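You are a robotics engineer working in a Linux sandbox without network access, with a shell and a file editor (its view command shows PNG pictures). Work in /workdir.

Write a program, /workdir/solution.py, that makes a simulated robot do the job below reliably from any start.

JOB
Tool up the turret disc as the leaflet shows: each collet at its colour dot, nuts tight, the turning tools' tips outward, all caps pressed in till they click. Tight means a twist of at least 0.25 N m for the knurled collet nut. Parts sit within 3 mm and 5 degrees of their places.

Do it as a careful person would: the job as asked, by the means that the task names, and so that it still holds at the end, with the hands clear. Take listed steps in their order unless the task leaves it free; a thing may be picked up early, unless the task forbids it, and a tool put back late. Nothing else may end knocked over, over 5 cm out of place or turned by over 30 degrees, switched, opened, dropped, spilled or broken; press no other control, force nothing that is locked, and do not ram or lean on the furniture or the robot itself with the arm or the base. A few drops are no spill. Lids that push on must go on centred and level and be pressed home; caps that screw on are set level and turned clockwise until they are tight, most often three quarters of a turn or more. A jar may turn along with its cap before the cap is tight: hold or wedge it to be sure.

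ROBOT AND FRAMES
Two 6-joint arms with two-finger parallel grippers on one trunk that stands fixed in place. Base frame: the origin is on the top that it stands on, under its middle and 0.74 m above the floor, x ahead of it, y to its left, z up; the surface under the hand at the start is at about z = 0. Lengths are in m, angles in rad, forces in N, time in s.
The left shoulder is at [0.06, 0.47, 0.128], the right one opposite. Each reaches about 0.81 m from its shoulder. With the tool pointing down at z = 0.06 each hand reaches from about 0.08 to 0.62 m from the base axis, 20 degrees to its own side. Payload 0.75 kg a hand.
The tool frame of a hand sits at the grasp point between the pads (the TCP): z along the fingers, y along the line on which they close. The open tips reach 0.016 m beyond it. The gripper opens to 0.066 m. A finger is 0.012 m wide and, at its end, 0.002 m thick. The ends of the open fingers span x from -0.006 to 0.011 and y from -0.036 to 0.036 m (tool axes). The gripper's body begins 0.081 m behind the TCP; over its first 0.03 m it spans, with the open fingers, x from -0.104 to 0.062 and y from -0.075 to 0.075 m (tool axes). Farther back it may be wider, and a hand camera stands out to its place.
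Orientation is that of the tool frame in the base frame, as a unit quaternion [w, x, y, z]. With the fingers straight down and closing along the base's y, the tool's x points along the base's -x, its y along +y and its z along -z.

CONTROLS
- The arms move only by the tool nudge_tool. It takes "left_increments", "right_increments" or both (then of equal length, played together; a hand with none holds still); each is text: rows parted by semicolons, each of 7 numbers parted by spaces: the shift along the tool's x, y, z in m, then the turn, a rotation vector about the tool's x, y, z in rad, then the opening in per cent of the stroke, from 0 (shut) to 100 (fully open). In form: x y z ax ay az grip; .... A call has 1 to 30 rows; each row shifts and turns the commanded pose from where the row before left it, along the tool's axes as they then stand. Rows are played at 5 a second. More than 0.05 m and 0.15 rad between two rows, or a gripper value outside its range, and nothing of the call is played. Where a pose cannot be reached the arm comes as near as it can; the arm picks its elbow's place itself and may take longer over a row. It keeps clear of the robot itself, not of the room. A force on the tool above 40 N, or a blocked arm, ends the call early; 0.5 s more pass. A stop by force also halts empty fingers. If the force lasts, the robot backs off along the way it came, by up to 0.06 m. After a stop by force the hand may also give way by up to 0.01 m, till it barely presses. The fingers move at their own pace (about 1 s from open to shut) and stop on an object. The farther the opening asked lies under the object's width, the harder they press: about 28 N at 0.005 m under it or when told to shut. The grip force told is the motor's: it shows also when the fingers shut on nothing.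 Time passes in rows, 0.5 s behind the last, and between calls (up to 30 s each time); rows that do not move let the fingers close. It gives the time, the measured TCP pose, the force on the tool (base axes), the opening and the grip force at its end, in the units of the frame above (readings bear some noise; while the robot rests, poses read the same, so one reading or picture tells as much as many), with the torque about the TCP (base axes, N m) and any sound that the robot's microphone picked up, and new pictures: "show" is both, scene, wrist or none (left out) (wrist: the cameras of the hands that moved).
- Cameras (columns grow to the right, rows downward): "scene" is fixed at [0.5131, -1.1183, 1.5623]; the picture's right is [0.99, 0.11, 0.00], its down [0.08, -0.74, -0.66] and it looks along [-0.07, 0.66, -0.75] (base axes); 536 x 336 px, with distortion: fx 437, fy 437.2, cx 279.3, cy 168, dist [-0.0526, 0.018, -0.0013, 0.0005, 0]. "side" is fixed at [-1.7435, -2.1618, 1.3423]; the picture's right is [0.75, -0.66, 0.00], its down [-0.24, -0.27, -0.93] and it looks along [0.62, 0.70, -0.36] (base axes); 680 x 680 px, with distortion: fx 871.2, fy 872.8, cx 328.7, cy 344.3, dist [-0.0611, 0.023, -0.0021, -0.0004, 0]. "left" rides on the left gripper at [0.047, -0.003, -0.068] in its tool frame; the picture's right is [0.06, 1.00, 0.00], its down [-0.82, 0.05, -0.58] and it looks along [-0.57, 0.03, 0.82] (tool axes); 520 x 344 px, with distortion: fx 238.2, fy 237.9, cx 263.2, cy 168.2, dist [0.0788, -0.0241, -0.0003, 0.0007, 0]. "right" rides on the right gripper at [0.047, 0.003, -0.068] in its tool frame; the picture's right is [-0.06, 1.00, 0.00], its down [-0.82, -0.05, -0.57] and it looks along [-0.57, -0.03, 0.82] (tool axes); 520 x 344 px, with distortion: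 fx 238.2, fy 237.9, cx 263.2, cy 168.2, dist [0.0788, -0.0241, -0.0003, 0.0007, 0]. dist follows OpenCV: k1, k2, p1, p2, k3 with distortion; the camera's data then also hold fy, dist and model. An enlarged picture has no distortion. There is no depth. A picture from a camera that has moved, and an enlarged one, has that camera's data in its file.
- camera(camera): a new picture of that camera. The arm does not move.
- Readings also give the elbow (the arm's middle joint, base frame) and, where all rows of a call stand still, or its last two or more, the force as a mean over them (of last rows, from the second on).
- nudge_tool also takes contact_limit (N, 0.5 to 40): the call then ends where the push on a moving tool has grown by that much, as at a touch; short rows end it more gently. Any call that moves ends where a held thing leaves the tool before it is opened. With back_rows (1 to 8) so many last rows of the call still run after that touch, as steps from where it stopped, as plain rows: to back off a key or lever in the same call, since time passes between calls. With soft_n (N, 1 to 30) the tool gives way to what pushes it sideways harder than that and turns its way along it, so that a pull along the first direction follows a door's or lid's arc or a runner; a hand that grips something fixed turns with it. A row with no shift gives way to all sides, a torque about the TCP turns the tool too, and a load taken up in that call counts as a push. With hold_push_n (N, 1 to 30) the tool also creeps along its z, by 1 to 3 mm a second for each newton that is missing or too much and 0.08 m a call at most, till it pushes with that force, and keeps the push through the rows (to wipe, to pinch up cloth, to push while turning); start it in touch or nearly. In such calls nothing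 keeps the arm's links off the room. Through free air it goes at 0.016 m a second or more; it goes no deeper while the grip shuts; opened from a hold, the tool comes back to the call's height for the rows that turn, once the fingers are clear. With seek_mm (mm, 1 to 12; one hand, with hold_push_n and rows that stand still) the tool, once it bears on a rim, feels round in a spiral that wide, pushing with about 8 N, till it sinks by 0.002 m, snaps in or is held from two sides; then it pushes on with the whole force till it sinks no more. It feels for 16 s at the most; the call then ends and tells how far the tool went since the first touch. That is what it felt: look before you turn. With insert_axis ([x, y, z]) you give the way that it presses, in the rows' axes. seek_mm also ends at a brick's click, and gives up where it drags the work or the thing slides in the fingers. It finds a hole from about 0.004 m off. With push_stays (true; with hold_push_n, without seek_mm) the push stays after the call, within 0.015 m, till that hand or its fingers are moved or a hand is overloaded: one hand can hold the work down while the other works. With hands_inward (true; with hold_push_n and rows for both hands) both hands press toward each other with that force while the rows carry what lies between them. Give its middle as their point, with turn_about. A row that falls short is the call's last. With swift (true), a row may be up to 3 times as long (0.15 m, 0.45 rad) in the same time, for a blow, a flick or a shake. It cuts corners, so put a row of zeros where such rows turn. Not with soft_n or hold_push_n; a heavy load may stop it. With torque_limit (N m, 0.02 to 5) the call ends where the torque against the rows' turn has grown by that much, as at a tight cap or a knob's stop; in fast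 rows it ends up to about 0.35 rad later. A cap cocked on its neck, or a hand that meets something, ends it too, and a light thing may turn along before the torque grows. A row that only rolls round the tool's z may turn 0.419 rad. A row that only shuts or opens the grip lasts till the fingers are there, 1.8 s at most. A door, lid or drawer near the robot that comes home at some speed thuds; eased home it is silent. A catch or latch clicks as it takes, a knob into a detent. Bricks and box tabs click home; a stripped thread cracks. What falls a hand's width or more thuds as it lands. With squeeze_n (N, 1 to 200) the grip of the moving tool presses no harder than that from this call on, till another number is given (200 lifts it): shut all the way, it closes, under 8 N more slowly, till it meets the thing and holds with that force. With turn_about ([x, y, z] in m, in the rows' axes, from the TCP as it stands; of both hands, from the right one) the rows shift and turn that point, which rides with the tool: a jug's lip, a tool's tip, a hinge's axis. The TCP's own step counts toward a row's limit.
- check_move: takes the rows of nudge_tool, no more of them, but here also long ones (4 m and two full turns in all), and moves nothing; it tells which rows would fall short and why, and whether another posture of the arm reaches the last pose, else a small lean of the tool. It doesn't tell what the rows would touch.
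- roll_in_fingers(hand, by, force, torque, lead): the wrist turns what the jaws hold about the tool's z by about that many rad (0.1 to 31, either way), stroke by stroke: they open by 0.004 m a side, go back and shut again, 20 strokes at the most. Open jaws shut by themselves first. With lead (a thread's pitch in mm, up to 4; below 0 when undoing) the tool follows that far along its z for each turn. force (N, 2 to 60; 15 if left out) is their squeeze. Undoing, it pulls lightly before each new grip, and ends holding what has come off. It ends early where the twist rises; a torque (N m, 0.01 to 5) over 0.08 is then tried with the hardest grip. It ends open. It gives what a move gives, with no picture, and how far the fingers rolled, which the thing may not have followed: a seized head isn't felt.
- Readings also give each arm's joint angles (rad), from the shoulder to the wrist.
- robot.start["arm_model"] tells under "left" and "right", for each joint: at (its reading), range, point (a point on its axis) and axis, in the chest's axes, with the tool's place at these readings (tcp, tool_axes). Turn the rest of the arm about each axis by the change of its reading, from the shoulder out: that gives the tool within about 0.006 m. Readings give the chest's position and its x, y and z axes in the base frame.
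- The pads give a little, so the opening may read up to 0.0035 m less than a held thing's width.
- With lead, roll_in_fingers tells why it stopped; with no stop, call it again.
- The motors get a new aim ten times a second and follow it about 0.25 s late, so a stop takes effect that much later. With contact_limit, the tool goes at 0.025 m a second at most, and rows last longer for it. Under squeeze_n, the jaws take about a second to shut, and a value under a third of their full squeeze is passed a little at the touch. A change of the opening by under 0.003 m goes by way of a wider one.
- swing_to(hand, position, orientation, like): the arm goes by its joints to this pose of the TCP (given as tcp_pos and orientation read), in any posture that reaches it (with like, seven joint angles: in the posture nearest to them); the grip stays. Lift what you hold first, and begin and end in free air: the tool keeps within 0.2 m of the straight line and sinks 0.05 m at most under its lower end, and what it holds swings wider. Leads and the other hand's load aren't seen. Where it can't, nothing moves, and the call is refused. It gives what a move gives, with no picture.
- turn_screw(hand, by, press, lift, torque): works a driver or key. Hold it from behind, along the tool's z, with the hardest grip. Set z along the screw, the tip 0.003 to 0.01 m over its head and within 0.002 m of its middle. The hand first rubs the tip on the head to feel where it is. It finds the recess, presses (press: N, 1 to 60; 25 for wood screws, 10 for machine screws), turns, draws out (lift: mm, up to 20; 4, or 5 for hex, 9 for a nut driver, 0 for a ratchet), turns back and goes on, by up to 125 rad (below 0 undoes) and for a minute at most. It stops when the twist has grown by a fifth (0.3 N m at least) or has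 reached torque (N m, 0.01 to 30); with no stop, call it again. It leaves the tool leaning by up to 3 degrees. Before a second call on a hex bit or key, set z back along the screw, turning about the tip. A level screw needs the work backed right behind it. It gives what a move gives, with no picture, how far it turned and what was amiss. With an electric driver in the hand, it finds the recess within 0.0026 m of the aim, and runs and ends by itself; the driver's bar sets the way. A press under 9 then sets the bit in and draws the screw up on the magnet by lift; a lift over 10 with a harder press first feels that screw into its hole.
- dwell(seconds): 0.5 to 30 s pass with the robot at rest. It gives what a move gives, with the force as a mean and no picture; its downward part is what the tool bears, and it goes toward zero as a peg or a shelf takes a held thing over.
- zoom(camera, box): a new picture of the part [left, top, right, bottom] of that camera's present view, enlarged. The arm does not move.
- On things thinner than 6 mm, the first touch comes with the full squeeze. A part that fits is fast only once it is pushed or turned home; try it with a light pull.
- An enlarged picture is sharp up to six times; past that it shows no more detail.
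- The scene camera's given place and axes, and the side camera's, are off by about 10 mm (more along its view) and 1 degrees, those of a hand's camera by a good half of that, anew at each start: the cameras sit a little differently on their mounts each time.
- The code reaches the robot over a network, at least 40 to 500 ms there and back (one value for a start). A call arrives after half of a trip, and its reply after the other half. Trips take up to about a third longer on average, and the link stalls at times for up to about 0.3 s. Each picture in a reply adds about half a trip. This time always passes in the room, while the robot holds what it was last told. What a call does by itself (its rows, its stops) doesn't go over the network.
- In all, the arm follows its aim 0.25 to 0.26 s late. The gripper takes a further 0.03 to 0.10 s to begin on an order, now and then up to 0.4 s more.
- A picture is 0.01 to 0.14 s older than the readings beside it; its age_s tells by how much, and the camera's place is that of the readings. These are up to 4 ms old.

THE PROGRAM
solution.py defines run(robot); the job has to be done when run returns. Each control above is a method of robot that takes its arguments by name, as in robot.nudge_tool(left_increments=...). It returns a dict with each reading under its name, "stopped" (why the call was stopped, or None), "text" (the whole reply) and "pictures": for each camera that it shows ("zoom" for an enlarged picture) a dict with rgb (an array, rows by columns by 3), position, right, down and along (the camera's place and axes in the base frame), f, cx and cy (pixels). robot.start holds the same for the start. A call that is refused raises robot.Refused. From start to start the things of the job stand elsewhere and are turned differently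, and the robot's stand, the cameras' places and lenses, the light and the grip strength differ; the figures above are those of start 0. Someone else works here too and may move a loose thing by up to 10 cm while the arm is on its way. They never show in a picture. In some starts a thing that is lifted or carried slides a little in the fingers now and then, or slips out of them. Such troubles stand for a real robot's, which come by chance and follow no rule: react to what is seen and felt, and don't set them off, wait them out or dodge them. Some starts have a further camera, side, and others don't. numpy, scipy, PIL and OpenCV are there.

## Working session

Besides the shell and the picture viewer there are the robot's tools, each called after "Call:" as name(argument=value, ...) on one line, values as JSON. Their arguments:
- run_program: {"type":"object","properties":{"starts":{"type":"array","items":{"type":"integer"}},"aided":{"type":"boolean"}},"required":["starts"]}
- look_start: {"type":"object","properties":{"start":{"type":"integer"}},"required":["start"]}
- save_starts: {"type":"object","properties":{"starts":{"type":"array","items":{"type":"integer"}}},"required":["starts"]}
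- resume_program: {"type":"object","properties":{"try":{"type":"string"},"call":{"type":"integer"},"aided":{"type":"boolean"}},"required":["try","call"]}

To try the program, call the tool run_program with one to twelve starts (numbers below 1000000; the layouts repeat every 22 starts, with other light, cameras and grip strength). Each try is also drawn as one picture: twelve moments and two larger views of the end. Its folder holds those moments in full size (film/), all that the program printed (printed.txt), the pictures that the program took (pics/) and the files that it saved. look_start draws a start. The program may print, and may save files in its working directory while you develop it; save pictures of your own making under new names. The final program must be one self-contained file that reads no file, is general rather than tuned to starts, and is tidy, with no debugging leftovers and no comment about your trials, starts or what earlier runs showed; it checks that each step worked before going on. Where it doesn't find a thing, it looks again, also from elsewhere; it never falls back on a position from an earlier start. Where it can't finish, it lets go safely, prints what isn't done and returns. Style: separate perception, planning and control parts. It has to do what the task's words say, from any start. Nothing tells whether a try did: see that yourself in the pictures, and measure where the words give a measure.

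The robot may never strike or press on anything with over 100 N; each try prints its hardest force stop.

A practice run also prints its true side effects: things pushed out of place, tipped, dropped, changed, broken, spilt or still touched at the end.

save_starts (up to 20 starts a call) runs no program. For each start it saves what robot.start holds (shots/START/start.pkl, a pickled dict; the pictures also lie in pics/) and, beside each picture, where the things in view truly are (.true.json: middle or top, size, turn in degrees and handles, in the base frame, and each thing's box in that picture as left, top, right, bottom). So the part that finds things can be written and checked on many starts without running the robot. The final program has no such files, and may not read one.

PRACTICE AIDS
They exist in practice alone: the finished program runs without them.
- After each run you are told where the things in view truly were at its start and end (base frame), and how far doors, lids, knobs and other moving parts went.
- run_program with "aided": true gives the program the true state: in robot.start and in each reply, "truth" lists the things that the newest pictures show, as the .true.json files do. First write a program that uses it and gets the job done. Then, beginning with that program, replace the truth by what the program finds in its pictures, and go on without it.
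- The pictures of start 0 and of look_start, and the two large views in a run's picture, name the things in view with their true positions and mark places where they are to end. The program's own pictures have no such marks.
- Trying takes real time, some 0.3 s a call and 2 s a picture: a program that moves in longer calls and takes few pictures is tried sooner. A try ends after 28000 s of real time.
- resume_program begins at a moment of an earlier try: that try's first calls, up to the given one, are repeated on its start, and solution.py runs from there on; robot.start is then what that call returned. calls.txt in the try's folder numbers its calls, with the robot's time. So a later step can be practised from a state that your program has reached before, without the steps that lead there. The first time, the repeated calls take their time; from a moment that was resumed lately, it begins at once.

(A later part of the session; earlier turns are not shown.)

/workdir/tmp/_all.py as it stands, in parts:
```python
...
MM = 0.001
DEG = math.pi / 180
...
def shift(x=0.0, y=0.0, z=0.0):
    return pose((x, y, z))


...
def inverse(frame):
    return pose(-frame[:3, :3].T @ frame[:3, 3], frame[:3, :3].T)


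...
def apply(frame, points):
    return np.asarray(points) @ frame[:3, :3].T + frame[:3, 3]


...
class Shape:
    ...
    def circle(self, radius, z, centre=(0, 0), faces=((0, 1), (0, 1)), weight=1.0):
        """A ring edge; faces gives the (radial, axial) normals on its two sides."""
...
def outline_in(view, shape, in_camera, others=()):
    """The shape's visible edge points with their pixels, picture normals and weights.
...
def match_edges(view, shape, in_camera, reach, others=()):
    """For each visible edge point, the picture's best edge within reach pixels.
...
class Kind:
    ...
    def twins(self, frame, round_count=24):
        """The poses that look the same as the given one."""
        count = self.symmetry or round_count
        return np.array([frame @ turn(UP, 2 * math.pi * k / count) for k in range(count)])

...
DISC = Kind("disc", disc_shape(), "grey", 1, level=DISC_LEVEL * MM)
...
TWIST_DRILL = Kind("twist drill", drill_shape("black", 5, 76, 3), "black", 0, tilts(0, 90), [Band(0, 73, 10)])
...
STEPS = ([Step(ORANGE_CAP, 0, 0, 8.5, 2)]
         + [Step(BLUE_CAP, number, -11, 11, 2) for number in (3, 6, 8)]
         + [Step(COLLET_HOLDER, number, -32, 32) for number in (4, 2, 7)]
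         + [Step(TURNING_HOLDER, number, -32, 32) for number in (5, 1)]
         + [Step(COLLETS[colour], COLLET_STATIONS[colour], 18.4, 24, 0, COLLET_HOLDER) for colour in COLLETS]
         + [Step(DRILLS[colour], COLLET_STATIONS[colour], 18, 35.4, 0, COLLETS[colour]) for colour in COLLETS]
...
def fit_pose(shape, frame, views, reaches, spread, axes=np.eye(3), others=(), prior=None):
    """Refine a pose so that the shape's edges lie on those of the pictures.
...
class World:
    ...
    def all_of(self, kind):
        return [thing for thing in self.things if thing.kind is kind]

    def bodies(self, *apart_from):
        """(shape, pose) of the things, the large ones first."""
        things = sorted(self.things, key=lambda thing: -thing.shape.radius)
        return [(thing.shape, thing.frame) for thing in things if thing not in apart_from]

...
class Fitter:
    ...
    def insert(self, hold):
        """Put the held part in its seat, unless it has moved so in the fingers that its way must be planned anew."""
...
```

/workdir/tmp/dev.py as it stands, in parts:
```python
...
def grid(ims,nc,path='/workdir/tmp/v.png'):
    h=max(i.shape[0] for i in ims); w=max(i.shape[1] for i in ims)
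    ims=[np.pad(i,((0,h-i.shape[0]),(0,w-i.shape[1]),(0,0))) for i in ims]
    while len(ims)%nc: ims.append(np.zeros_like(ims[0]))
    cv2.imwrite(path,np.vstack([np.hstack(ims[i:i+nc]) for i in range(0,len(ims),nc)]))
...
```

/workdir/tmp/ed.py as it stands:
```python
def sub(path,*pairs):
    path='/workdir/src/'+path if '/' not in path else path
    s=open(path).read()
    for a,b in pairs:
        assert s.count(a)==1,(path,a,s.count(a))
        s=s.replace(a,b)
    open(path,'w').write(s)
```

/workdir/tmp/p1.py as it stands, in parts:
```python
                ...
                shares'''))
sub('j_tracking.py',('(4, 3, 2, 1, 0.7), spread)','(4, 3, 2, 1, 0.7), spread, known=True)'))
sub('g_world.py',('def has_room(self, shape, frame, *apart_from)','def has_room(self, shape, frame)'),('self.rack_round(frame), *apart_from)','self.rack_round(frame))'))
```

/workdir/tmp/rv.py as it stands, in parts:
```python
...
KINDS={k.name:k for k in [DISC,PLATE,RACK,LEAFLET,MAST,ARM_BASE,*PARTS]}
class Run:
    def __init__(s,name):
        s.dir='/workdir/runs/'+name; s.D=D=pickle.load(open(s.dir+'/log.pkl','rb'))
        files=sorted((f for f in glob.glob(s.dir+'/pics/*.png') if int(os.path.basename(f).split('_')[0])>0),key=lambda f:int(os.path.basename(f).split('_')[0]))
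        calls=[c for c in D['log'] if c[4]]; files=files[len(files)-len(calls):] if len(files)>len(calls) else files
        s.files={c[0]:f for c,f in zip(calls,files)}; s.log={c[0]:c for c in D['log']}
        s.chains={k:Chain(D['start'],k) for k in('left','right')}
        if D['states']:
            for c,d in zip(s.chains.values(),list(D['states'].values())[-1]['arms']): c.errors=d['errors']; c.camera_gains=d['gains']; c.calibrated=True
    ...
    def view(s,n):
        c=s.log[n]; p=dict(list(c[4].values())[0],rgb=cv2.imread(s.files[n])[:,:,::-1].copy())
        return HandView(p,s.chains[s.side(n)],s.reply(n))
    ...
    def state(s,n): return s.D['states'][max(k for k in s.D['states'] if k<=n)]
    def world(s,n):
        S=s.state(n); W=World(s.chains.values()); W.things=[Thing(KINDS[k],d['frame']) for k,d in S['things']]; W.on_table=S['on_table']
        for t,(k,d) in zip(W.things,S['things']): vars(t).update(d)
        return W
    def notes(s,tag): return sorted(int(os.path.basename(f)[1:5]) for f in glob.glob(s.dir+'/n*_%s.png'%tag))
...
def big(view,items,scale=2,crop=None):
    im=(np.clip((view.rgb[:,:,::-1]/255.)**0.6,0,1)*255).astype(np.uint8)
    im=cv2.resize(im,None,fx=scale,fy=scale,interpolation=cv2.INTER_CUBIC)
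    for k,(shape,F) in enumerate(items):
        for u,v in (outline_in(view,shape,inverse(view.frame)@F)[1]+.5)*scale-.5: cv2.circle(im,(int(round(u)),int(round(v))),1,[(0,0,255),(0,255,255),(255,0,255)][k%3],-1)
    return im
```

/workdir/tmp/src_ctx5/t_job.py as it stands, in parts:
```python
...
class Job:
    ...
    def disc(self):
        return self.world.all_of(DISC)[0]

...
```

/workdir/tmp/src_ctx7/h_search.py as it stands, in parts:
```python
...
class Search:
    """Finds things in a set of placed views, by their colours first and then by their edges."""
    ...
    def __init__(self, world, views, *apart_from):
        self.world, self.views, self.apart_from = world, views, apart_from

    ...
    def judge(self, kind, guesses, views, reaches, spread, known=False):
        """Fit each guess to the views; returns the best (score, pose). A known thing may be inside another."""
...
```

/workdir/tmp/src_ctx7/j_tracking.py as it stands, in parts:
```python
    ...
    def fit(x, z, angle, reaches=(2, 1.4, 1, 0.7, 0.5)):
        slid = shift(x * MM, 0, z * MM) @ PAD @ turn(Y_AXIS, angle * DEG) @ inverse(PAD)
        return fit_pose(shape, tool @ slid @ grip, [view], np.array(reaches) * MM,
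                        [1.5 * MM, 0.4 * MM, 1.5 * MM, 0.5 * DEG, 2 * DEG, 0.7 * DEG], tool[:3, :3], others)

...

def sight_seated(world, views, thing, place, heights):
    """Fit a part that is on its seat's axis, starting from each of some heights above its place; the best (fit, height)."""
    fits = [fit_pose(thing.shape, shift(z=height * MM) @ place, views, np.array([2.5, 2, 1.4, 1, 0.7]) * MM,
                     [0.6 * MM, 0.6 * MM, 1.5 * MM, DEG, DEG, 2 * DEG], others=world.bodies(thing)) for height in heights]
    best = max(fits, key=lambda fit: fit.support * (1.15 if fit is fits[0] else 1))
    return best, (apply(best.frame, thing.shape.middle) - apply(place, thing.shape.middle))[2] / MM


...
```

```bash
cd /workdir && cat tmp/dev.py | head -40; cat > tmp/t50.py <<'E'
exec(open('/workdir/tmp/rv.py').read())
np.set_printoptions(precision=2,suppress=True,linewidth=200)
ims=[]
for name in ('033_start136','033_start134'):
    R=Run(name)
    for f in R.D['fits']:
        if f[1]=='done' and f[3] in('twist drill',):
            n=f[0]; v=R.view(n); W=R.world(n); thing=W.all_of(TWIST_DRILL)[0]
            others=[(s,inverse(v.frame)@F) for s,F in W.bodies(thing)]
            pts,px,nr,w=outline_in(v,thing.shape,inverse(v.frame)@f[2],others)
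            p,nn,found,q,ww=match_edges(v,thing.shape,inverse(v.frame)@f[2],3,others)
            print(name,n,len(pts),pts[:,2].min(),q.sum()/ww.sum())
            im=big(v,[],2)
            for (u,vv),qq in zip((px+.5)*2-.5,q/ww): cv2.circle(im,(int(u),int(vv)),2,(0,int(255*min(1,qq*2)),int(255*(1-min(1,qq*2)))),-1)
            ims.append(im)
grid(ims[:6],3)
E
python tmp/t50.py
```

```text
import glob,os,sys,pickle,json,time
_src=''.join(open(f).read()+'\n\n' for f in sorted(glob.glob('/workdir/src/*.py')) if os.path.basename(f)<os.environ.get('UPTO','z'))
open('/workdir/tmp/_all.py','w').write(_src)
exec(compile(_src,'/workdir/tmp/_all.py','exec'))
np.set_printoptions(precision=3,suppress=True,linewidth=170)
def draw(view,items,scale=2,box=None):
    im=cv2.resize(view.rgb[:,:,::-1],None,fx=scale,fy=scale,interpolation=cv2.INTER_CUBIC)
    cols=[(0,0,255),(0,255,255),(255,0,255),(0,255,0)]
    for k,(shape,T) in enumerate(items):
        _,px,_,_=outline_in(view,shape,T)
        for u,v in (px+0.5)*scale-0.5: cv2.circle(im,(int(round(u)),int(round(v))),0 if scale<2 else 1,cols[k%4],-1)
    return im
def grid(ims,nc,path='/workdir/tmp/v.png'):
    h=max(i.shape[0] for i in ims); w=max(i.shape[1] for i in ims)
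    ims=[np.pad(i,((0,h-i.shape[0]),(0,w-i.shape[1]),(0,0))) for i in ims]
    while len(ims)%nc: ims.append(np.zeros_like(ims[0]))
    cv2.imwrite(path,np.vstack([np.hstack(ims[i:i+nc]) for i in range(0,len(ims),nc)]))
def loadpic(path):
    path=path.replace('.png','').replace('.json','')
    c=json.load(open(path+'.json')); c['rgb']=cv2.imread(path+'.png')[:,:,::-1].copy(); return c
from scipy.spatial import cKDTree
def refine_params(fn,par,obs,reaches,free=None,prior=None,names=None,others=None):
    """obs: list of dict(v,T); joint GN over shape parameters, each view's pose free"""
    par=np.array(par,float); free=list(range(len(par))) if free is None else free
    for reach in reaches:
        S=fn(par); Sd=[fn(par+1e-3*np.eye(len(par))[i]) for i in free]
        A=np.eye(len(free))*0.5; b=np.zeros(len(free)); keep=[]; res=[]
        for o in obs:
            v,T=o['v'],o['T']; P,N,F,w,w0=match_edges(v,S,T,reach*o.get('k',1),o.get('others',()))
            if len(P)<10: continue
            f=lambda T,P:((v.project(apply(T,P))-F)*N).sum(1)
            r=f(T,P); J=np.column_stack([(f(T@twist(e*1e-5),P)-r)/1e-5 for e in np.eye(6)])
            eye=inverse(T)[:3,3]; K=[]
            for s in Sd:
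                Q=s.seen_from(eye)[0]; d,i=cKDTree(Q).query(P); K.append(np.where(d<1e-5,(f(T,Q[i])-r)/1e-3,0))
            K=np.column_stack(K); ww=w/(1+(r/(0.3*reach*o.get('k',1)))**2)**2
            H=J.T@(J*ww[:,None])+np.diag(o.get('damp',[1e3]*3+[1e1]*3)); Hi=np.linalg.inv(H); C=J.T@(K*ww[:,None]); g=J.T@(ww*r)
            A+=K.T@(K*ww[:,None])-C.T@Hi@C; b+=K.T@(ww*r)-C.T@Hi@g; keep.append((o,Hi,C,g)); res.append(np.sqrt((ww*r*r).sum()/ww.sum()))
        dp=-np.linalg.solve(A,b); par[free]+=dp
        for o,Hi,C,g in keep: o['T']=o['T']@twist(-Hi@(g+C@dp))
033_start136 757 54 0.03548611111111111 0.35813108087448337
033_start136 763 56 0.033458333333333326 0.3468076510887061
033_start134 826 70 0.0 0.7052302480575495
033_start134 832 55 0.033458333333333326 0.7621346953240308
```

View /workdir/tmp/v.png

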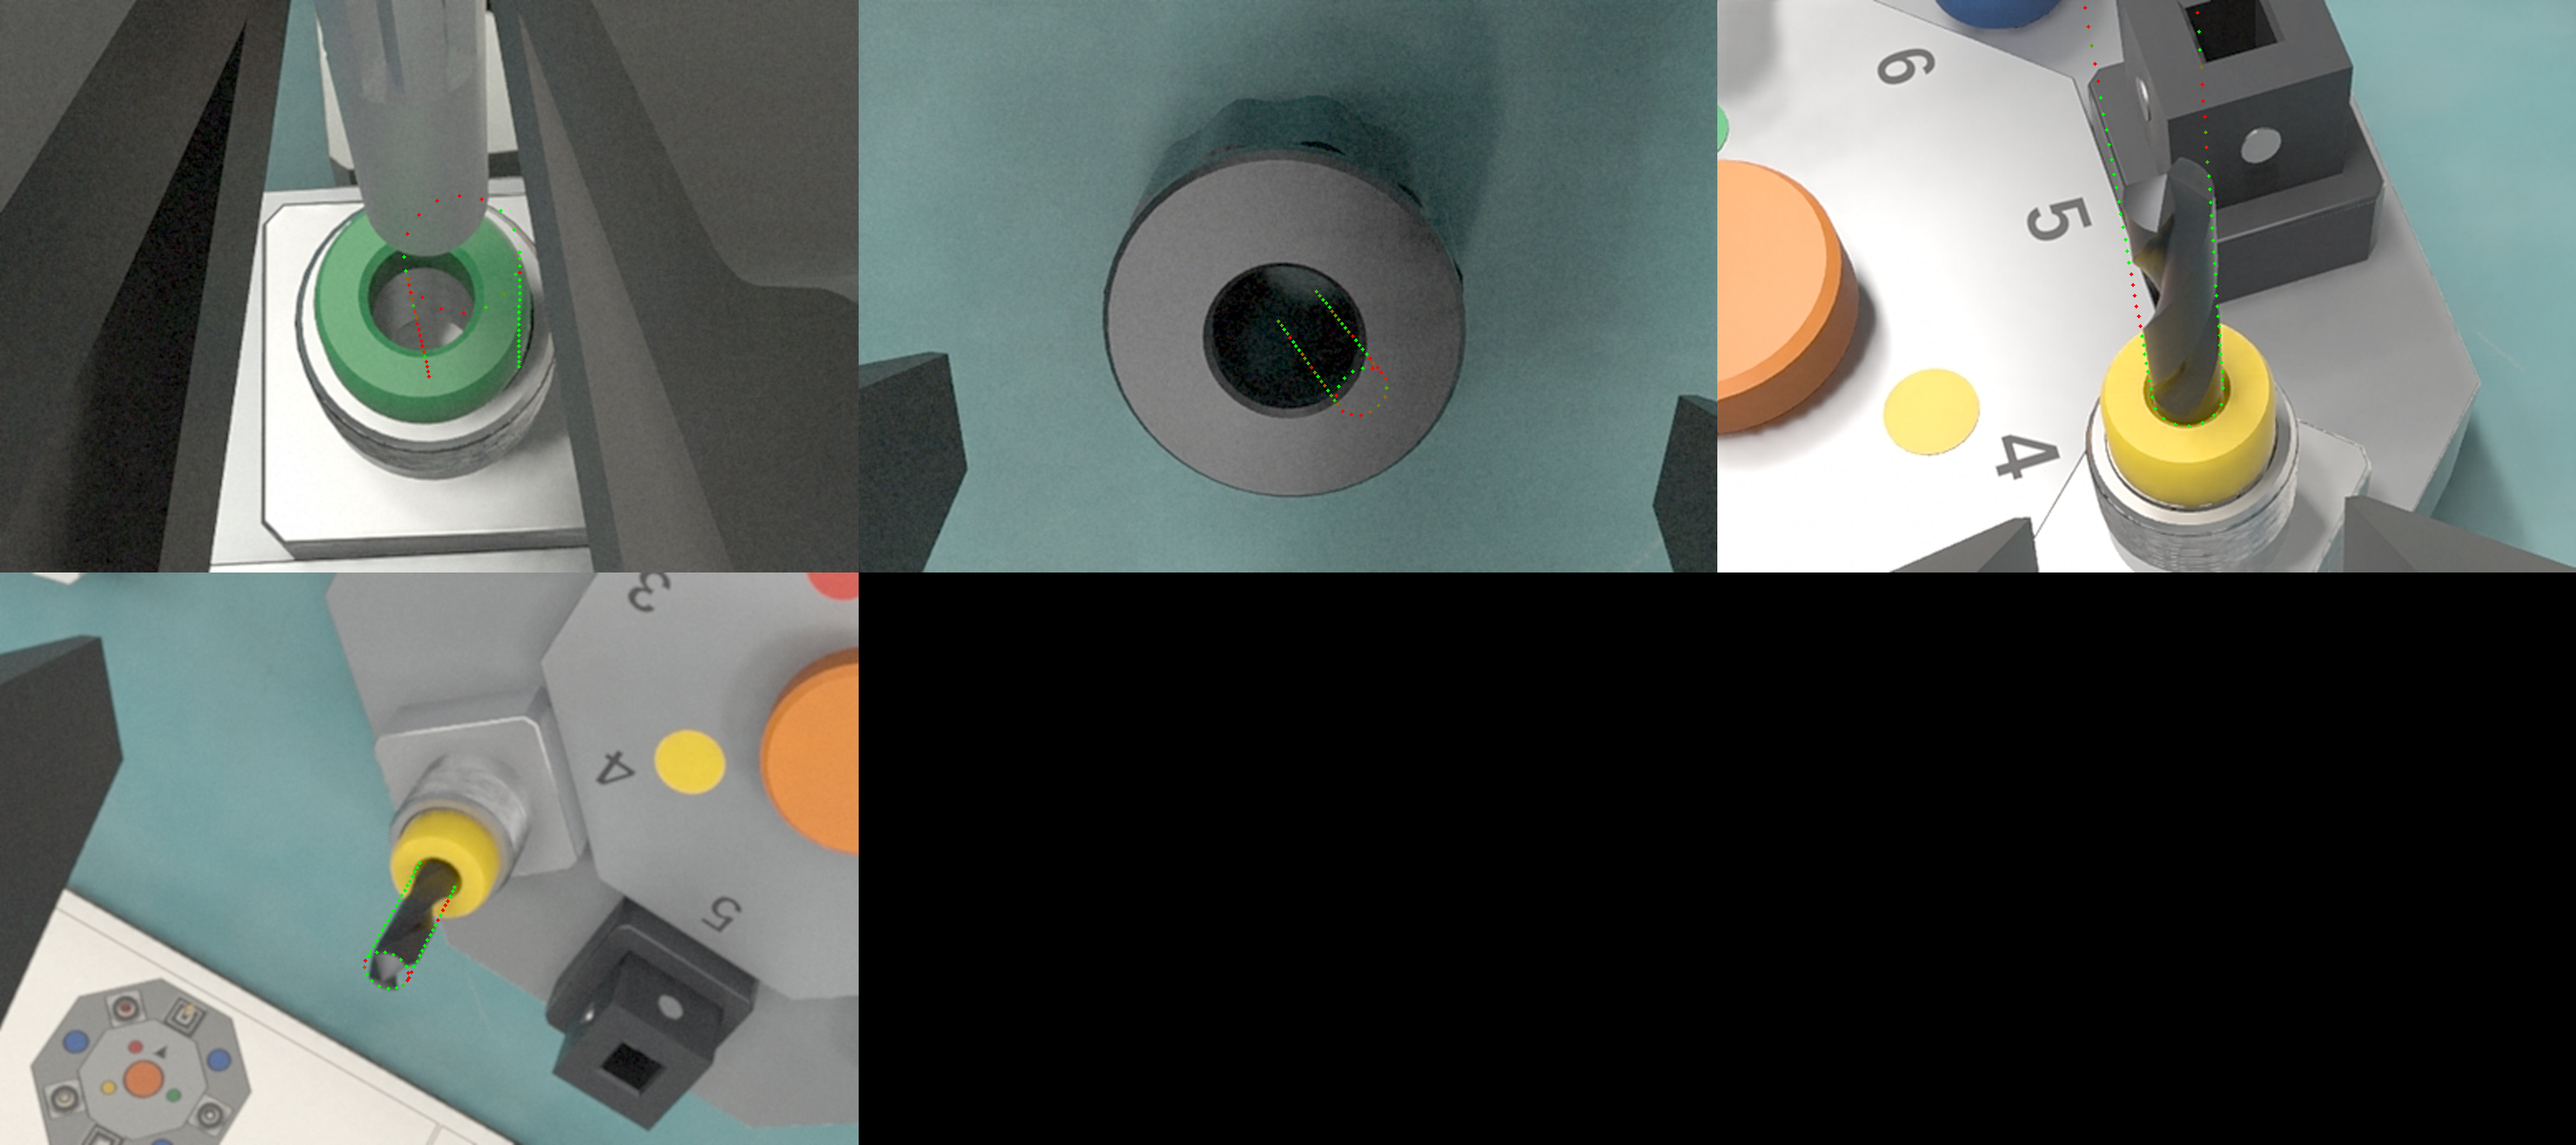

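```bash
cd /workdir && cat src/h_search.py; grep -n "twist" -A14 runs/033_start134/dev.txt | cut -c1-220 | sed -n 1,50p
```

```text
LOOKALIKES = {"steel": ("grey", "white", "steel"), "white": ("grey", "white"), "yellow": ("yellow", "gold"),
              "gold": ("yellow", "gold")}
REFLECTIONS = {"steel": ("table", "black"), "black": ("grey",)}


def find_disc_in(view):
    """The disc's pose from its three colour dots and its edges, or None."""
    level = (DISC_LEVEL + HUB_HEIGHT) * MM
    spots = []
    for colour in COLLET_STATIONS:
        _, _, stats, centres = cv2.connectedComponentsWithStats(view.colours[colour].astype(np.uint8))
        centres = centres[(stats[:, 4] > 12) & (stats[:, 4] < 2500)]
        spots.append(view.on_level(centres, level)[:, :2] @ (1, 1j) if len(centres) else [])
    pattern = np.array([dot(colour)[:2, 3] @ (1, 1j) for colour in COLLET_STATIONS])
    offsets, eye, fits = pattern - pattern.mean(), view.frame[:3, 3], []
    for triple in map(np.array, itertools.product(*spots)):
        factor = np.vdot(offsets, triple - triple.mean()) / np.vdot(offsets, offsets)
        if abs(abs(factor) - 1) < 0.25 and np.abs(factor * offsets - triple + triple.mean()).max() < 8 * MM:
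            centre = triple.mean() - factor * pattern.mean()
            place = eye + ((centre.real, centre.imag, level) - eye) / abs(factor) - UP * HUB_HEIGHT * MM
            fits.append(fit_pose(DISC.shape, pose(place, rot(UP * np.angle(factor))), [view],
                                 np.array([12, 8, 6, 4, 2]) * MM, [0.02] * 3 + [0.05] * 3))
    return max((fit for fit in fits if fit.support > 0.42), key=lambda fit: fit.support, default=None)


class Search:
    """Finds things in a set of placed views, by their colours first and then by their edges."""

    PLAIN = 0.46
    LIKELY = 0.38

    def __init__(self, world, views, *apart_from):
        self.world, self.views, self.apart_from = world, views, apart_from

    def unexplained(self, view, colour, bodies):
        """Pixels of the colour that no known thing accounts for; NaN where one would look the same."""
        expected = cv2.dilate(view.paint(bodies), np.ones((3, 3)))
        alike = np.isin(expected, [COLOURS.index(name) for name in LOOKALIKES.get(colour, (colour,))])
        if colour == "steel":
            alike |= (expected == COLOURS.index("black")) & ~view.colours["white"]
        glint = 0.5 * (colour == "black") * (view.colours["grey"] & ~view.colours["white"] & (expected == 0))
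        return np.where(alike, np.nan, np.maximum(view.colours[colour], glint))

    def seeds(self, kind, most, near=None, within=None):
        """Places on the table and on the fixtures where something of the kind's colour stands out."""
        world = self.world
        ground = world.ground(world.grid)
        points = world.grid + (ground + min(kind.shape.radius * 0.6, 0.035))[..., None] * UP
        bodies = world.bodies()
        heat = world.mosaic(self.views, [self.unexplained(view, kind.colour, bodies) for view in self.views], points)
        heat *= world.on_table & (ground < 0.075)
        if near is not None:
            heat *= np.linalg.norm(points[..., :2] - near[:2], axis=-1) < within
        size = min(kind.shape.radius, 0.12) / world.CELL
        heat = cv2.GaussianBlur(heat, (0, 0), 0.3 * size)
        spots = []
        while len(spots) < most and heat.max() > 0.08:
            row, column = np.unravel_index(heat.argmax(), heat.shape)
            spots.append(world.grid[row, column] + UP * ground[row, column])
            cv2.circle(heat, (int(column), int(row)), int(max(0.8 * size, 4)), 0, -1)
        return spots

    def best_views(self, spot, radius, count, bodies):
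        """The views that show a place best."""
        ring = spot + np.vstack([np.pad(regular(8, radius * 0.7), ((0, 0), (0, 1))), (0, 0, 0)])
        merits = []
        for view in self.views:
            spots = apply(inverse(view.frame), ring)
            clear = view.shows(view.project(spots)) & (spots[:, 2] > 0.03)
            for shape, frame in bodies:
                if clear.any() and shape.radius > 0.1:
                    back = inverse(frame)
                    clear &= ~shape.hides(apply(back, ring), apply(back, view.frame[:3, 3]))
            merits.append(clear.mean() ** 3 * view.focal[0] / np.linalg.norm(spots[-1]))
        return [self.views[i] for i in np.argsort(merits)[::-1][:count] if merits[i] > 0.15 * max(merits)]

    @staticmethod
    def slide(shape, frame, views, reach):
        """The level shift that lays the shape's outline best on the views' edges, and its score."""
        steps = np.linspace(-reach, reach, 17)
        moves = np.stack(np.meshgrid(steps, steps, [0.0]), axis=-1).reshape(-1, 3)
        middle = apply(frame, shape.middle)
        scores, total = np.zeros(len(moves)), 10.0
        for view in views:
            _, pixels, normals, weights = outline_in(view, shape, inverse(view.frame) @ frame)
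            every = len(pixels) // 60 + 1
            offsets = view.pixels(middle + moves) - view.pixels(middle)
            u, v = np.rint(pixels[::every, None] + offsets).astype(int).T
            bins = np.rint(np.arctan2(normals[::every, 1], normals[::every, 0]) * 8 / math.pi).astype(int) % 8
            scores += view.edge_maps[bins, v.clip(0, view.height - 1), u.clip(0, view.width - 1)] @ weights[::every]
            total += weights[::every].sum()
        return scores.max() / total, shift(*moves[scores.argmax()]) @ frame

    def colour_agreement(self, shape, frame, view, strays, bodies):
        """How well the shape's silhouette covers its colours, and no more of them is left beside it."""
        def range_of(body, place):
            return np.linalg.norm(apply(place, body.middle) - view.frame[:3, 3])

        distance = range_of(shape, frame)
        rack = self.world.rack_round(frame)
        painted = view.paint([(shape, frame)], rack.frame[2, 3] if rack else -np.inf)
        clear = ~view.blocked & (view.paint([b for b in bodies if b[0].radius < 0.1 and range_of(*b) < distance]) == 0)
        inside = (painted > 0) & clear
        if inside.sum() < 10:
            return 0.0, 0.0
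        right = 0.0
        for number in np.unique(painted[inside]):
            name, area = COLOURS[number], inside & (painted == number)
            glints = np.any([view.colours[other][area] for other in REFLECTIONS.get(name, (name,))], axis=0)
            right += np.maximum(view.colours[name][area], 0.6 * glints) @ np.where(np.isnan(strays[area]), 0.5, 1)
        width = 2 * int(0.012 * view.focal[0] / distance) + 1
        beside = (cv2.dilate(painted, np.ones((width, width))) > 0) & (painted == 0) & clear
        return right / (inside.sum() + (strays[beside] == 1).sum()), math.sqrt(inside.sum())

    def judge(self, kind, guesses, views, reaches, spread, known=False):
        """Fit each guess to the views; returns the best (score, pose). A known thing may be inside another."""
        bodies = self.world.bodies(*self.apart_from)
        strays = [self.unexplained(view, kind.colour, bodies) for view in views]
        results = [(0.0, guesses[0])]
        for frame in guesses:
            fit = fit_pose(kind.shape, frame, views, np.array(reaches) * MM, spread, others=bodies)
            if known or self.world.has_room(kind.shape, fit.frame):
                shares, sizes = np.transpose([self.colour_agreement(kind.shape, fit.frame, view, stray, bodies)
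                                              for view, stray in zip(views, strays)])
                support = fit.support * fit.seen / (fit.seen + 10)
                results.append((math.sqrt(support * (shares @ sizes) / max(sizes.sum(), 1)), fit.frame))
        return max(results, key=lambda result: result[0])

    def identify(self, kind, spot):
        """The best resting pose for a thing of the kind near a spot on the ground: (score, pose)."""
        shape = kind.shape
        views = self.best_views(spot + UP * min(0.6 * shape.radius, 0.04), shape.radius, 4, self.world.bodies())
        if not views:
            return 0.0, shift(*spot)
        large = shape.radius > 0.1
        guesses = []
        for rest in kind.free_rests:
            slid = [self.slide(shape, shift(*spot) @ turn(UP, angle) @ rest, views[:3], max(0.018, 0.3 * shape.radius))
                    for angle in kind.headings(rest, (6 if large else 15) * DEG)]
            guesses += sorted(slid, key=lambda guess: -guess[0])[:3]
        guesses = [frame for _, frame in sorted(guesses, key=lambda guess: -guess[0])[:6]]
        if large:
            return self.judge(kind, guesses, views, (20, 12, 8, 5, 3), [20 * MM, 20 * MM, 0.3 * MM, 0.05 * DEG, 0.05 * DEG, 10 * DEG])
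        return self.judge(kind, guesses, views, (5, 3, 2, 1.5), [5 * MM, 5 * MM, 1.5 * MM, 3 * DEG, 3 * DEG, 10 * DEG])

    def identify_upright(self, kind, hole):
        """The best pose for a thing of the kind that stands in a hole: (score, pose)."""
        views = self.best_views(apply(hole, (0, 0, 0.04)), 0.015, 3, self.world.bodies())
        if not views:
            return 0.0, hole
        guesses = [self.slide(kind.shape, hole @ turn(UP, angle), views, 5 * MM) for angle in kind.headings(hole, 45 * DEG)]
        guesses = [frame for _, frame in sorted(guesses, key=lambda guess: -guess[0])[:3]]
        return self.judge(kind, guesses, views, (3, 2, 1.2), [3 * MM, 3 * MM, MM, 2 * DEG, 2 * DEG, 10 * DEG])

    def find_racked(self, kinds, rack):
        """Share the listed things out among the rack's holes, and add those that are borne out to the world."""
        layouts = []
        for frame in RACK.twins(rack.frame):
            layouts.append([])
            for row, holes in RACK_ROWS:
                row = [kind for kind in row if kind in kinds]
                sightings = [[self.identify_upright(kind, frame @ hole) for hole in holes] for kind in row]
                gains = np.array([[max(score - self.LIKELY, 0) for score, _ in line] for line in sightings])
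                gains = gains.reshape(len(row), len(holes))
                layouts[-1] += [(gains[i, k], row[i], sightings[i][k][1]) for i, k in zip(*linear_sum_assignment(-gains))]
        for gain, kind, frame in max(layouts, key=lambda layout: sum(entry[0] for entry in layout)):
            if gain > 0:
                self.world.add(kind, frame)

    def find(self, kinds, near=None, within=None):
        """Add to the world those of the listed things that are plainly seen.

        Returns them, and the (score, kind, pose) of doubtful sightings of the others.
        """
        wanted, found, tried = list(kinds), [], []
        for _ in range(4):
            for kind in dict.fromkeys(wanted):
                for spot in self.seeds(kind, wanted.count(kind) + 3, near, within):
                    if not any(k is kind and np.linalg.norm(spot - s) < 0.012 for k, s, _, _ in tried):
                        tried.append((kind, spot, *self.identify(kind, spot)))
            before = len(found)
            for kind, _, score, frame in sorted(tried, key=lambda entry: -entry[2]):
                if score > self.PLAIN and kind in wanted and self.world.has_room(kind.shape, frame):
                    found.append(self.world.add(kind, frame))
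                    wanted.remove(kind)
            if not wanted or len(found) == before:
                break
            tried = [entry for entry in tried
                     if all(np.linalg.norm(entry[1] - thing.middle) > 0.1 for thing in found[before:])]
        doubtful = [(score, kind, frame) for kind, _, score, frame in tried if kind in wanted and score > 0.25]
        return found, sorted(doubtful, key=lambda entry: -entry[0])
166:[793] pick twist drill [ 480.4 -120.    42.2] up 1.0 r p50 h50 w10 c0.6 o26
167-[795]  pre 0.66 [-1.  -1.1 -0.1]
168-[800]  grabbed gap 8.5 [ 0.9 -1.8 -0.7 -0.8 -0.2 -1. ]
169:[805] insert the twist drill at station 4 r p49 h51 w10 c2.0 o26
170-[809]  held 0.73/31 [ 0.4 -0.5  1.2] [ 0.  -0.1  0. ]
171-[810]  seat disc 0.67/243 [-0.4 -0.1  0.4]
172-[811]  seat yellow collet 0.69/53 [ 0.6 -0.4 -0.1]
173-[821]  lower True (0.3, 0) 1.1,-1.8,40 0.3,0.4,33 -0.3,0.6,32 0.4,0.1,27 0.3,-0.0,22 0.2,-0.1,20 0.4,-0.0,15 0.0,0.2,12 -0.6,0.2,6 -0.8,0.3,0(5N)
174-[826]  done 0.44/70 h35.6 [ 0.4 -0.1] tilt 0.8
175-[832]  done 0.27/111 h0.8 [0.3 0.5] tilt 0.7
176:[832] TROUBLE the twist drill is not in its seat
177:[870] TROUBLE no hand can get at the twist drill
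178:[1101] TROUBLE no hand can get at the twist drill
179:[1113] TROUBLE no hand can get at the twist drill
```

```bash
cd /workdir && cp -r src tmp/src_ctx8 && python - <<'E'
import sys; sys.path.insert(0,'tmp')
from ed import sub
sub('tmp/rv.py',("if len(files)>len(calls) else files","if len(files)>len(calls) and D['log'][0][0]>1 else files"))
sub('h_search.py',
("""    def __init__(self, world, views, *apart_from):
        self.world, self.views, self.apart_from = world, views, apart_from
""","""    def __init__(self, world, views, *apart_from, floor=-np.inf):
        self.world, self.views, self.apart_from = world, views, apart_from
        self.floor = floor   # the level below which what is sought is hidden
"""),
("rack.frame[2, 3] if rack else -np.inf)","rack.frame[2, 3] if rack else self.floor)"))
sub('j_tracking.py',
('''def sight_seated(world, views, thing, place, heights):
    """Fit a part that is on its seat's axis, starting from each of some heights above its place; the best (fit, height)."""
    fits = [fit_pose(thing.shape, shift(z=height * MM) @ place, views, np.array([2.5, 2, 1.4, 1, 0.7]) * MM,
                     [0.6 * MM, 0.6 * MM, 1.5 * MM, DEG, DEG, 2 * DEG], others=world.bodies(thing)) for height in heights]
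    best = max(fits, key=lambda fit: fit.support * (1.15 if fit is fits[0] else 1))
    return best, (apply(best.frame, thing.shape.middle) - apply(place, thing.shape.middle))[2] / MM
''','''def sight_seated(world, views, thing, guesses, floor):
    """The (score, pose) of a part that is on its seat's axis, near one of these poses and most likely the first."""
    search, spread = Search(world, views, thing, floor=floor), [0.6 * MM, 0.6 * MM, 1.5 * MM, DEG, DEG, 2 * DEG]
    results = [search.judge(thing.kind, [guess], views, (2.5, 2, 1.4, 1, 0.7), spread, known=True) for guess in guesses]
    return max(results, key=lambda result: result[0] * (1.1 if result is results[0] else 1))
'''))
E
cat > tmp/t51.py <<'E'
exec(open('/workdir/tmp/rv.py').read())
np.set_printoptions(precision=2,suppress=True,linewidth=200)
for name in sys.argv[1:]:
    R=Run(name); seats=R.notes('seat')
    for f in R.D['fits']:
        if f[1]=='done' and f[0] in R.files:
            n=f[0]; v=R.view(n); W=R.world(n); disc=W.all_of(DISC)[0]; kind=KINDS[f[3]]
            step=min((s for s in STEPS if s.kind is kind),key=lambda s:np.linalg.norm((disc.frame@s.place-f[2])[:2,3]))
            place=disc.frame@step.place; place=min(kind.twins(place),key=lambda F:np.linalg.norm(F-f[2]))
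            thing=min(W.all_of(kind),key=lambda t:np.linalg.norm((t.frame-place)[:2,3]) - 9*any(a['held'] is not None and W.things[a['held']] is t for a in R.state(n)['arms']))
            floor=place[2,3]+step.entry*MM if not step.over else -np.inf
            out=[]
            for h in (step.proud,step.proud+6,step.proud+12):
                sc,F=sight_seated(W,[v],thing,[shift(z=h*MM)@place],floor); out.append('%.2f@%.1f'%(sc,(F-place)[2,3]/MM))
            m=max(k for k in seats if k<n); sc,F=sight_seated(W,[R.view(m)],thing,[place],floor)
            print(name,n,kind.name,*out,'| before %.2f'%sc)
E
python tmp/t51.py 033_start134 033_start136
```

```text
033_start134 331 collet holder 0.55@-0.2 0.35@3.8 0.27@11.1 | before 0.19
033_start134 366 collet holder 0.52@0.3 0.39@3.7 0.29@11.4 | before 0.23
033_start134 445 collet holder 0.61@-0.1 0.56@0.2 0.41@12.4 | before 0.22
033_start134 474 turning holder 0.68@0.7 0.63@1.4 0.47@12.4 | before 0.28
033_start134 543 turning holder 0.76@0.0 0.53@4.3 0.42@11.9 | before 0.33
033_start134 580 red collet 0.48@-0.4 0.47@4.6 0.43@11.3 | before 0.25
033_start134 655 yellow collet 0.61@1.7 0.32@5.2 0.32@13.9 | before 0.26
033_start134 714 green collet 0.70@-0.2 0.57@3.8 0.26@11.7 | before 0.25
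033_start134 793 spot drill 0.55@-0.6 0.42@6.0 0.38@12.2 | before 0.18
033_start134 826 twist drill 0.34@-0.5 0.31@5.8 0.31@12.0 | before 0.44
033_start134 832 twist drill 0.39@0.7 0.27@6.6 0.25@11.7 | before 0.44
033_start136 364 collet holder 0.53@0.1 0.37@3.8 0.29@10.7 | before 0.20
033_start136 399 collet holder 0.50@0.0 0.37@4.1 0.35@10.0 | before 0.28
033_start136 433 collet holder 0.56@-0.7 0.34@4.4 0.30@11.4 | before 0.23
033_start136 462 turning holder 0.64@0.3 0.66@1.2 0.46@12.0 | before 0.34
033_start136 494 turning holder 0.67@0.7 0.66@1.3 0.31@12.5 | before 0.33
033_start136 539 red collet 0.70@0.4 0.40@5.3 0.28@13.1 | before 0.00
033_start136 576 yellow collet 0.78@-0.6 0.61@6.2 0.54@11.0 | before 0.21
033_start136 686 green collet 0.68@0.8 0.57@4.5 0.46@10.3 | before 0.25
033_start136 722 spot drill 0.52@0.8 0.41@5.7 0.35@12.0 | before 0.20
033_start136 757 twist drill 0.25@0.2 0.24@5.9 0.25@12.3 | before 0.22
033_start136 763 twist drill 0.42@0.1 0.36@5.9 0.37@11.3 | before 0.22
033_start136 840 reamer 0.52@-0.2 0.44@6.5 0.44@11.9 | before 0.32
033_start136 878 nut 0.58@4.9 0.38@8.2 0.34@17.0 | before 0.24
033_start136 880 nut 0.60@7.2 0.55@9.5 0.47@15.6 | before 0.24
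033_start136 925 nut 0.61@1.7 0.45@10.1 0.38@16.7 | before 0.24
```

```bash
cd /workdir && ls runs/033_start136 | grep -v "^n0" | head -20; tail -60 runs/033_start136/printed.txt | cut -c1-200; tail -5 runs/033_start136/calls.txt | cut -c1-200; cat src/b_kinematics.py
```

```text
dev.txt
log.pkl
n1012_held.png
n1013_seat.png
n1014_seat.png
n1037_done.png
n1041_done.png
pics
printed.txt
solution.py
the green collet at station 7: the green collet is not where it was seen
# =============================================================================
# Geometry: the arms
# =============================================================================

class Chain:
    """One arm's kinematics, and the calibration that turns readings into true poses."""

    # Joint offsets, joint sag per N m, then the camera's shift and turn on its mount.
    ERROR_SPREAD = np.array([1 * DEG, 0.5 * DEG, 0.5 * DEG, 3 * DEG, 2 * DEG, 3 * DEG]
                            + [0.001 * DEG, 0.05 * DEG, 0.1 * DEG, 0.3 * DEG, 0.3 * DEG, 0.3 * DEG]
                            + [4 * MM, 4 * MM, 8 * MM, 0.5 * DEG, 0.5 * DEG, 0.5 * DEG])

    def __init__(self, start, side):
        model = start["arm_model"][side]
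        joints = [0, 1, 3, 4, 5, 6]
        points = np.array(model["point"])[joints] + start["chest position"]
        mirror = math.copysign(1, model["axis"][0][2])
        self.side = side
        self.signs = np.array([mirror, 1, 1, mirror, 1, mirror])
        self.limits = np.sort(np.array(model["range"])[joints] * self.signs[:, None], axis=1)
        self.shoulder = points[1]
        self.upper = np.linalg.norm(points[2] - points[1])
        self.fore = np.linalg.norm(points[4] - points[2])
        self.hand = np.linalg.norm(np.add(model["tcp"], start["chest position"]) - points[4])
        elbow = points[2] - points[1]
        outward = rot(UP * mirror * model["at"][0]) @ X_AXIS
        self.crank = math.atan2(elbow @ outward, elbow[2]) - model["at"][1]
        self.mount = inverse(self.read_tool(start)) @ View(start["pictures"][side]).frame
        self.errors = np.zeros(len(self.ERROR_SPREAD))
        self.calibrated = False
        self.camera_gains = np.ones(3, np.float32)

    def read_tool(self, reply):
        w, x, y, z = reply[self.side + "_orientation"]
        return pose(reply[self.side + "_tcp_pos"], Rotation.from_quat([x, y, z, w]).as_matrix())

    def read_joints(self, reply):
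        return np.delete(reply[self.side + "_joint angles"], 2) * self.signs

    def links(self, q):
        """A point on each joint's axis, the axes, and the tool's pose."""
        yawed = rot(UP * q[0])
        elbow = self.shoulder + yawed @ rot(Y_AXIS * (q[1] + self.crank))[:, 2] * self.upper
        fore = yawed @ rot(Y_AXIS * (q[1] + q[2]))
        wrist = elbow + fore[:, 2] * self.fore
        rolled = fore @ rot(UP * q[3])
        tool = rolled @ rot(Y_AXIS * q[4]) @ rot(UP * q[5])
        points = np.array([self.shoulder, self.shoulder, elbow, wrist, wrist, wrist])
        axes = np.array([UP, yawed[:, 1], yawed[:, 1], fore[:, 2], rolled[:, 1], tool[:, 2]])
        return points, axes, pose(wrist + tool[:, 2] * self.hand, tool)

    def stretch(self, tools):
        """How far the wrist is from the shoulder, as a share of the straight arm."""
        wrists = tools[..., :3, 3] - tools[..., :3, 2] * self.hand - self.shoulder
        return np.linalg.norm(wrists, axis=-1) / (self.upper + self.fore)

    def joints_for(self, tools):
        """Joint angles for one or many poses, elbow up and wrist unflipped; the nearest if out of reach."""
        x, y, z = np.moveaxis(tools[..., :3, 3] - tools[..., :3, 2] * self.hand - self.shoulder, -1, 0)
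        span = np.clip(self.stretch(tools), 0.02, 1 - 1e-6) * (self.upper + self.fore)
        slope = np.arctan2(np.hypot(x, y), z)
        upper = slope - np.arccos((span ** 2 + self.upper ** 2 - self.fore ** 2) / (2 * span * self.upper))
        fore = slope + np.arccos((span ** 2 + self.fore ** 2 - self.upper ** 2) / (2 * span * self.fore))
        yaw = np.arctan2(y, x)
        across = np.stack([-np.sin(yaw), np.cos(yaw), 0 * yaw], axis=-1)
        along = np.stack([np.cos(yaw) * np.sin(fore), np.sin(yaw) * np.sin(fore), np.cos(fore)], axis=-1)
        wrist = np.stack([np.cross(across, along), across, along], axis=-2) @ tools[..., :3, :3]
        return np.stack([yaw, upper - self.crank, fore - upper + self.crank,
                         np.arctan2(wrist[..., 1, 2], wrist[..., 0, 2]), np.arccos(np.clip(wrist[..., 2, 2], -1, 1)),
                         np.arctan2(wrist[..., 2, 1], -wrist[..., 2, 0])], axis=-1)

    def strain(self, tools):
        """How awkward each pose is for the arm; infinite where it should not go."""
        q, stretch = self.joints_for(tools), self.stretch(tools)
        inside = ((q > self.limits[:, 0] + 0.12) & (q < self.limits[:, 1] - 0.12)).all(axis=-1)
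        possible = inside & (stretch < 0.98) & (q[..., 4] > 14 * DEG) & (np.abs(q[..., 0]) < 2.2)
        cost = (ramp(stretch, 0.91, 0.98) * 2 + ramp(q[..., 4], 40 * DEG, 14 * DEG) * 2
                + ramp(np.abs(q[..., 3]), 0.8, 2.9) * 2 + ramp(np.abs(q[..., 5]), 0.5, 2.9) * 0.6)
        return np.where(possible, cost, np.inf)

    def correction(self, q, errors):
        """The motion, in the base frame, from the pose that is read to the true one."""
        points, axes, tool = self.links(q)
        shoulder, elbow, wrist = points[1:4]
        centres = np.array([shoulder, 0.4 * shoulder + 0.6 * elbow, 0.65 * elbow + 0.35 * wrist,
                            0.15 * elbow + 0.85 * wrist, 0.75 * wrist + 0.25 * tool[:3, 3],
                            apply(tool, (-0.01, 0, -0.09))])
        weights = np.array([0, 7.7, 3.1, 4.0, 2.0, 6.4])
        carried = np.cumsum(weights[::-1])[::-1, None]
        moments = np.cumsum((centres * weights[:, None])[::-1], axis=0)[::-1] - points * carried
        torques = moments[:, 0] * axes[:, 1] - moments[:, 1] * axes[:, 0]
        motion = np.eye(4)
        for point, axis, angle in zip(points, axes, errors[:6] + errors[6:12] * torques):
            turned = rot(axis * angle)
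            motion = motion @ pose(point - turned @ point, turned)
        return motion

    def true_tool(self, read, q):
        return self.correction(q, self.errors) @ read

    def true_mount(self, errors=None):
        return self.mount @ twist((self.errors if errors is None else errors)[12:])

    def true_camera(self, read, q, errors=None):
        errors = self.errors if errors is None else errors
        return self.correction(q, errors) @ read @ twist(errors[12:])

    def reading_for(self, true):
        """The pose that must be read for the tool to be truly at the given one."""
        read = true
        for _ in range(3):
            read = inverse(self.correction(self.joints_for(read), self.errors)) @ true
        return readtail: cannot open 'runs/033_start136/calls.txt' for reading: No such file or directory
```

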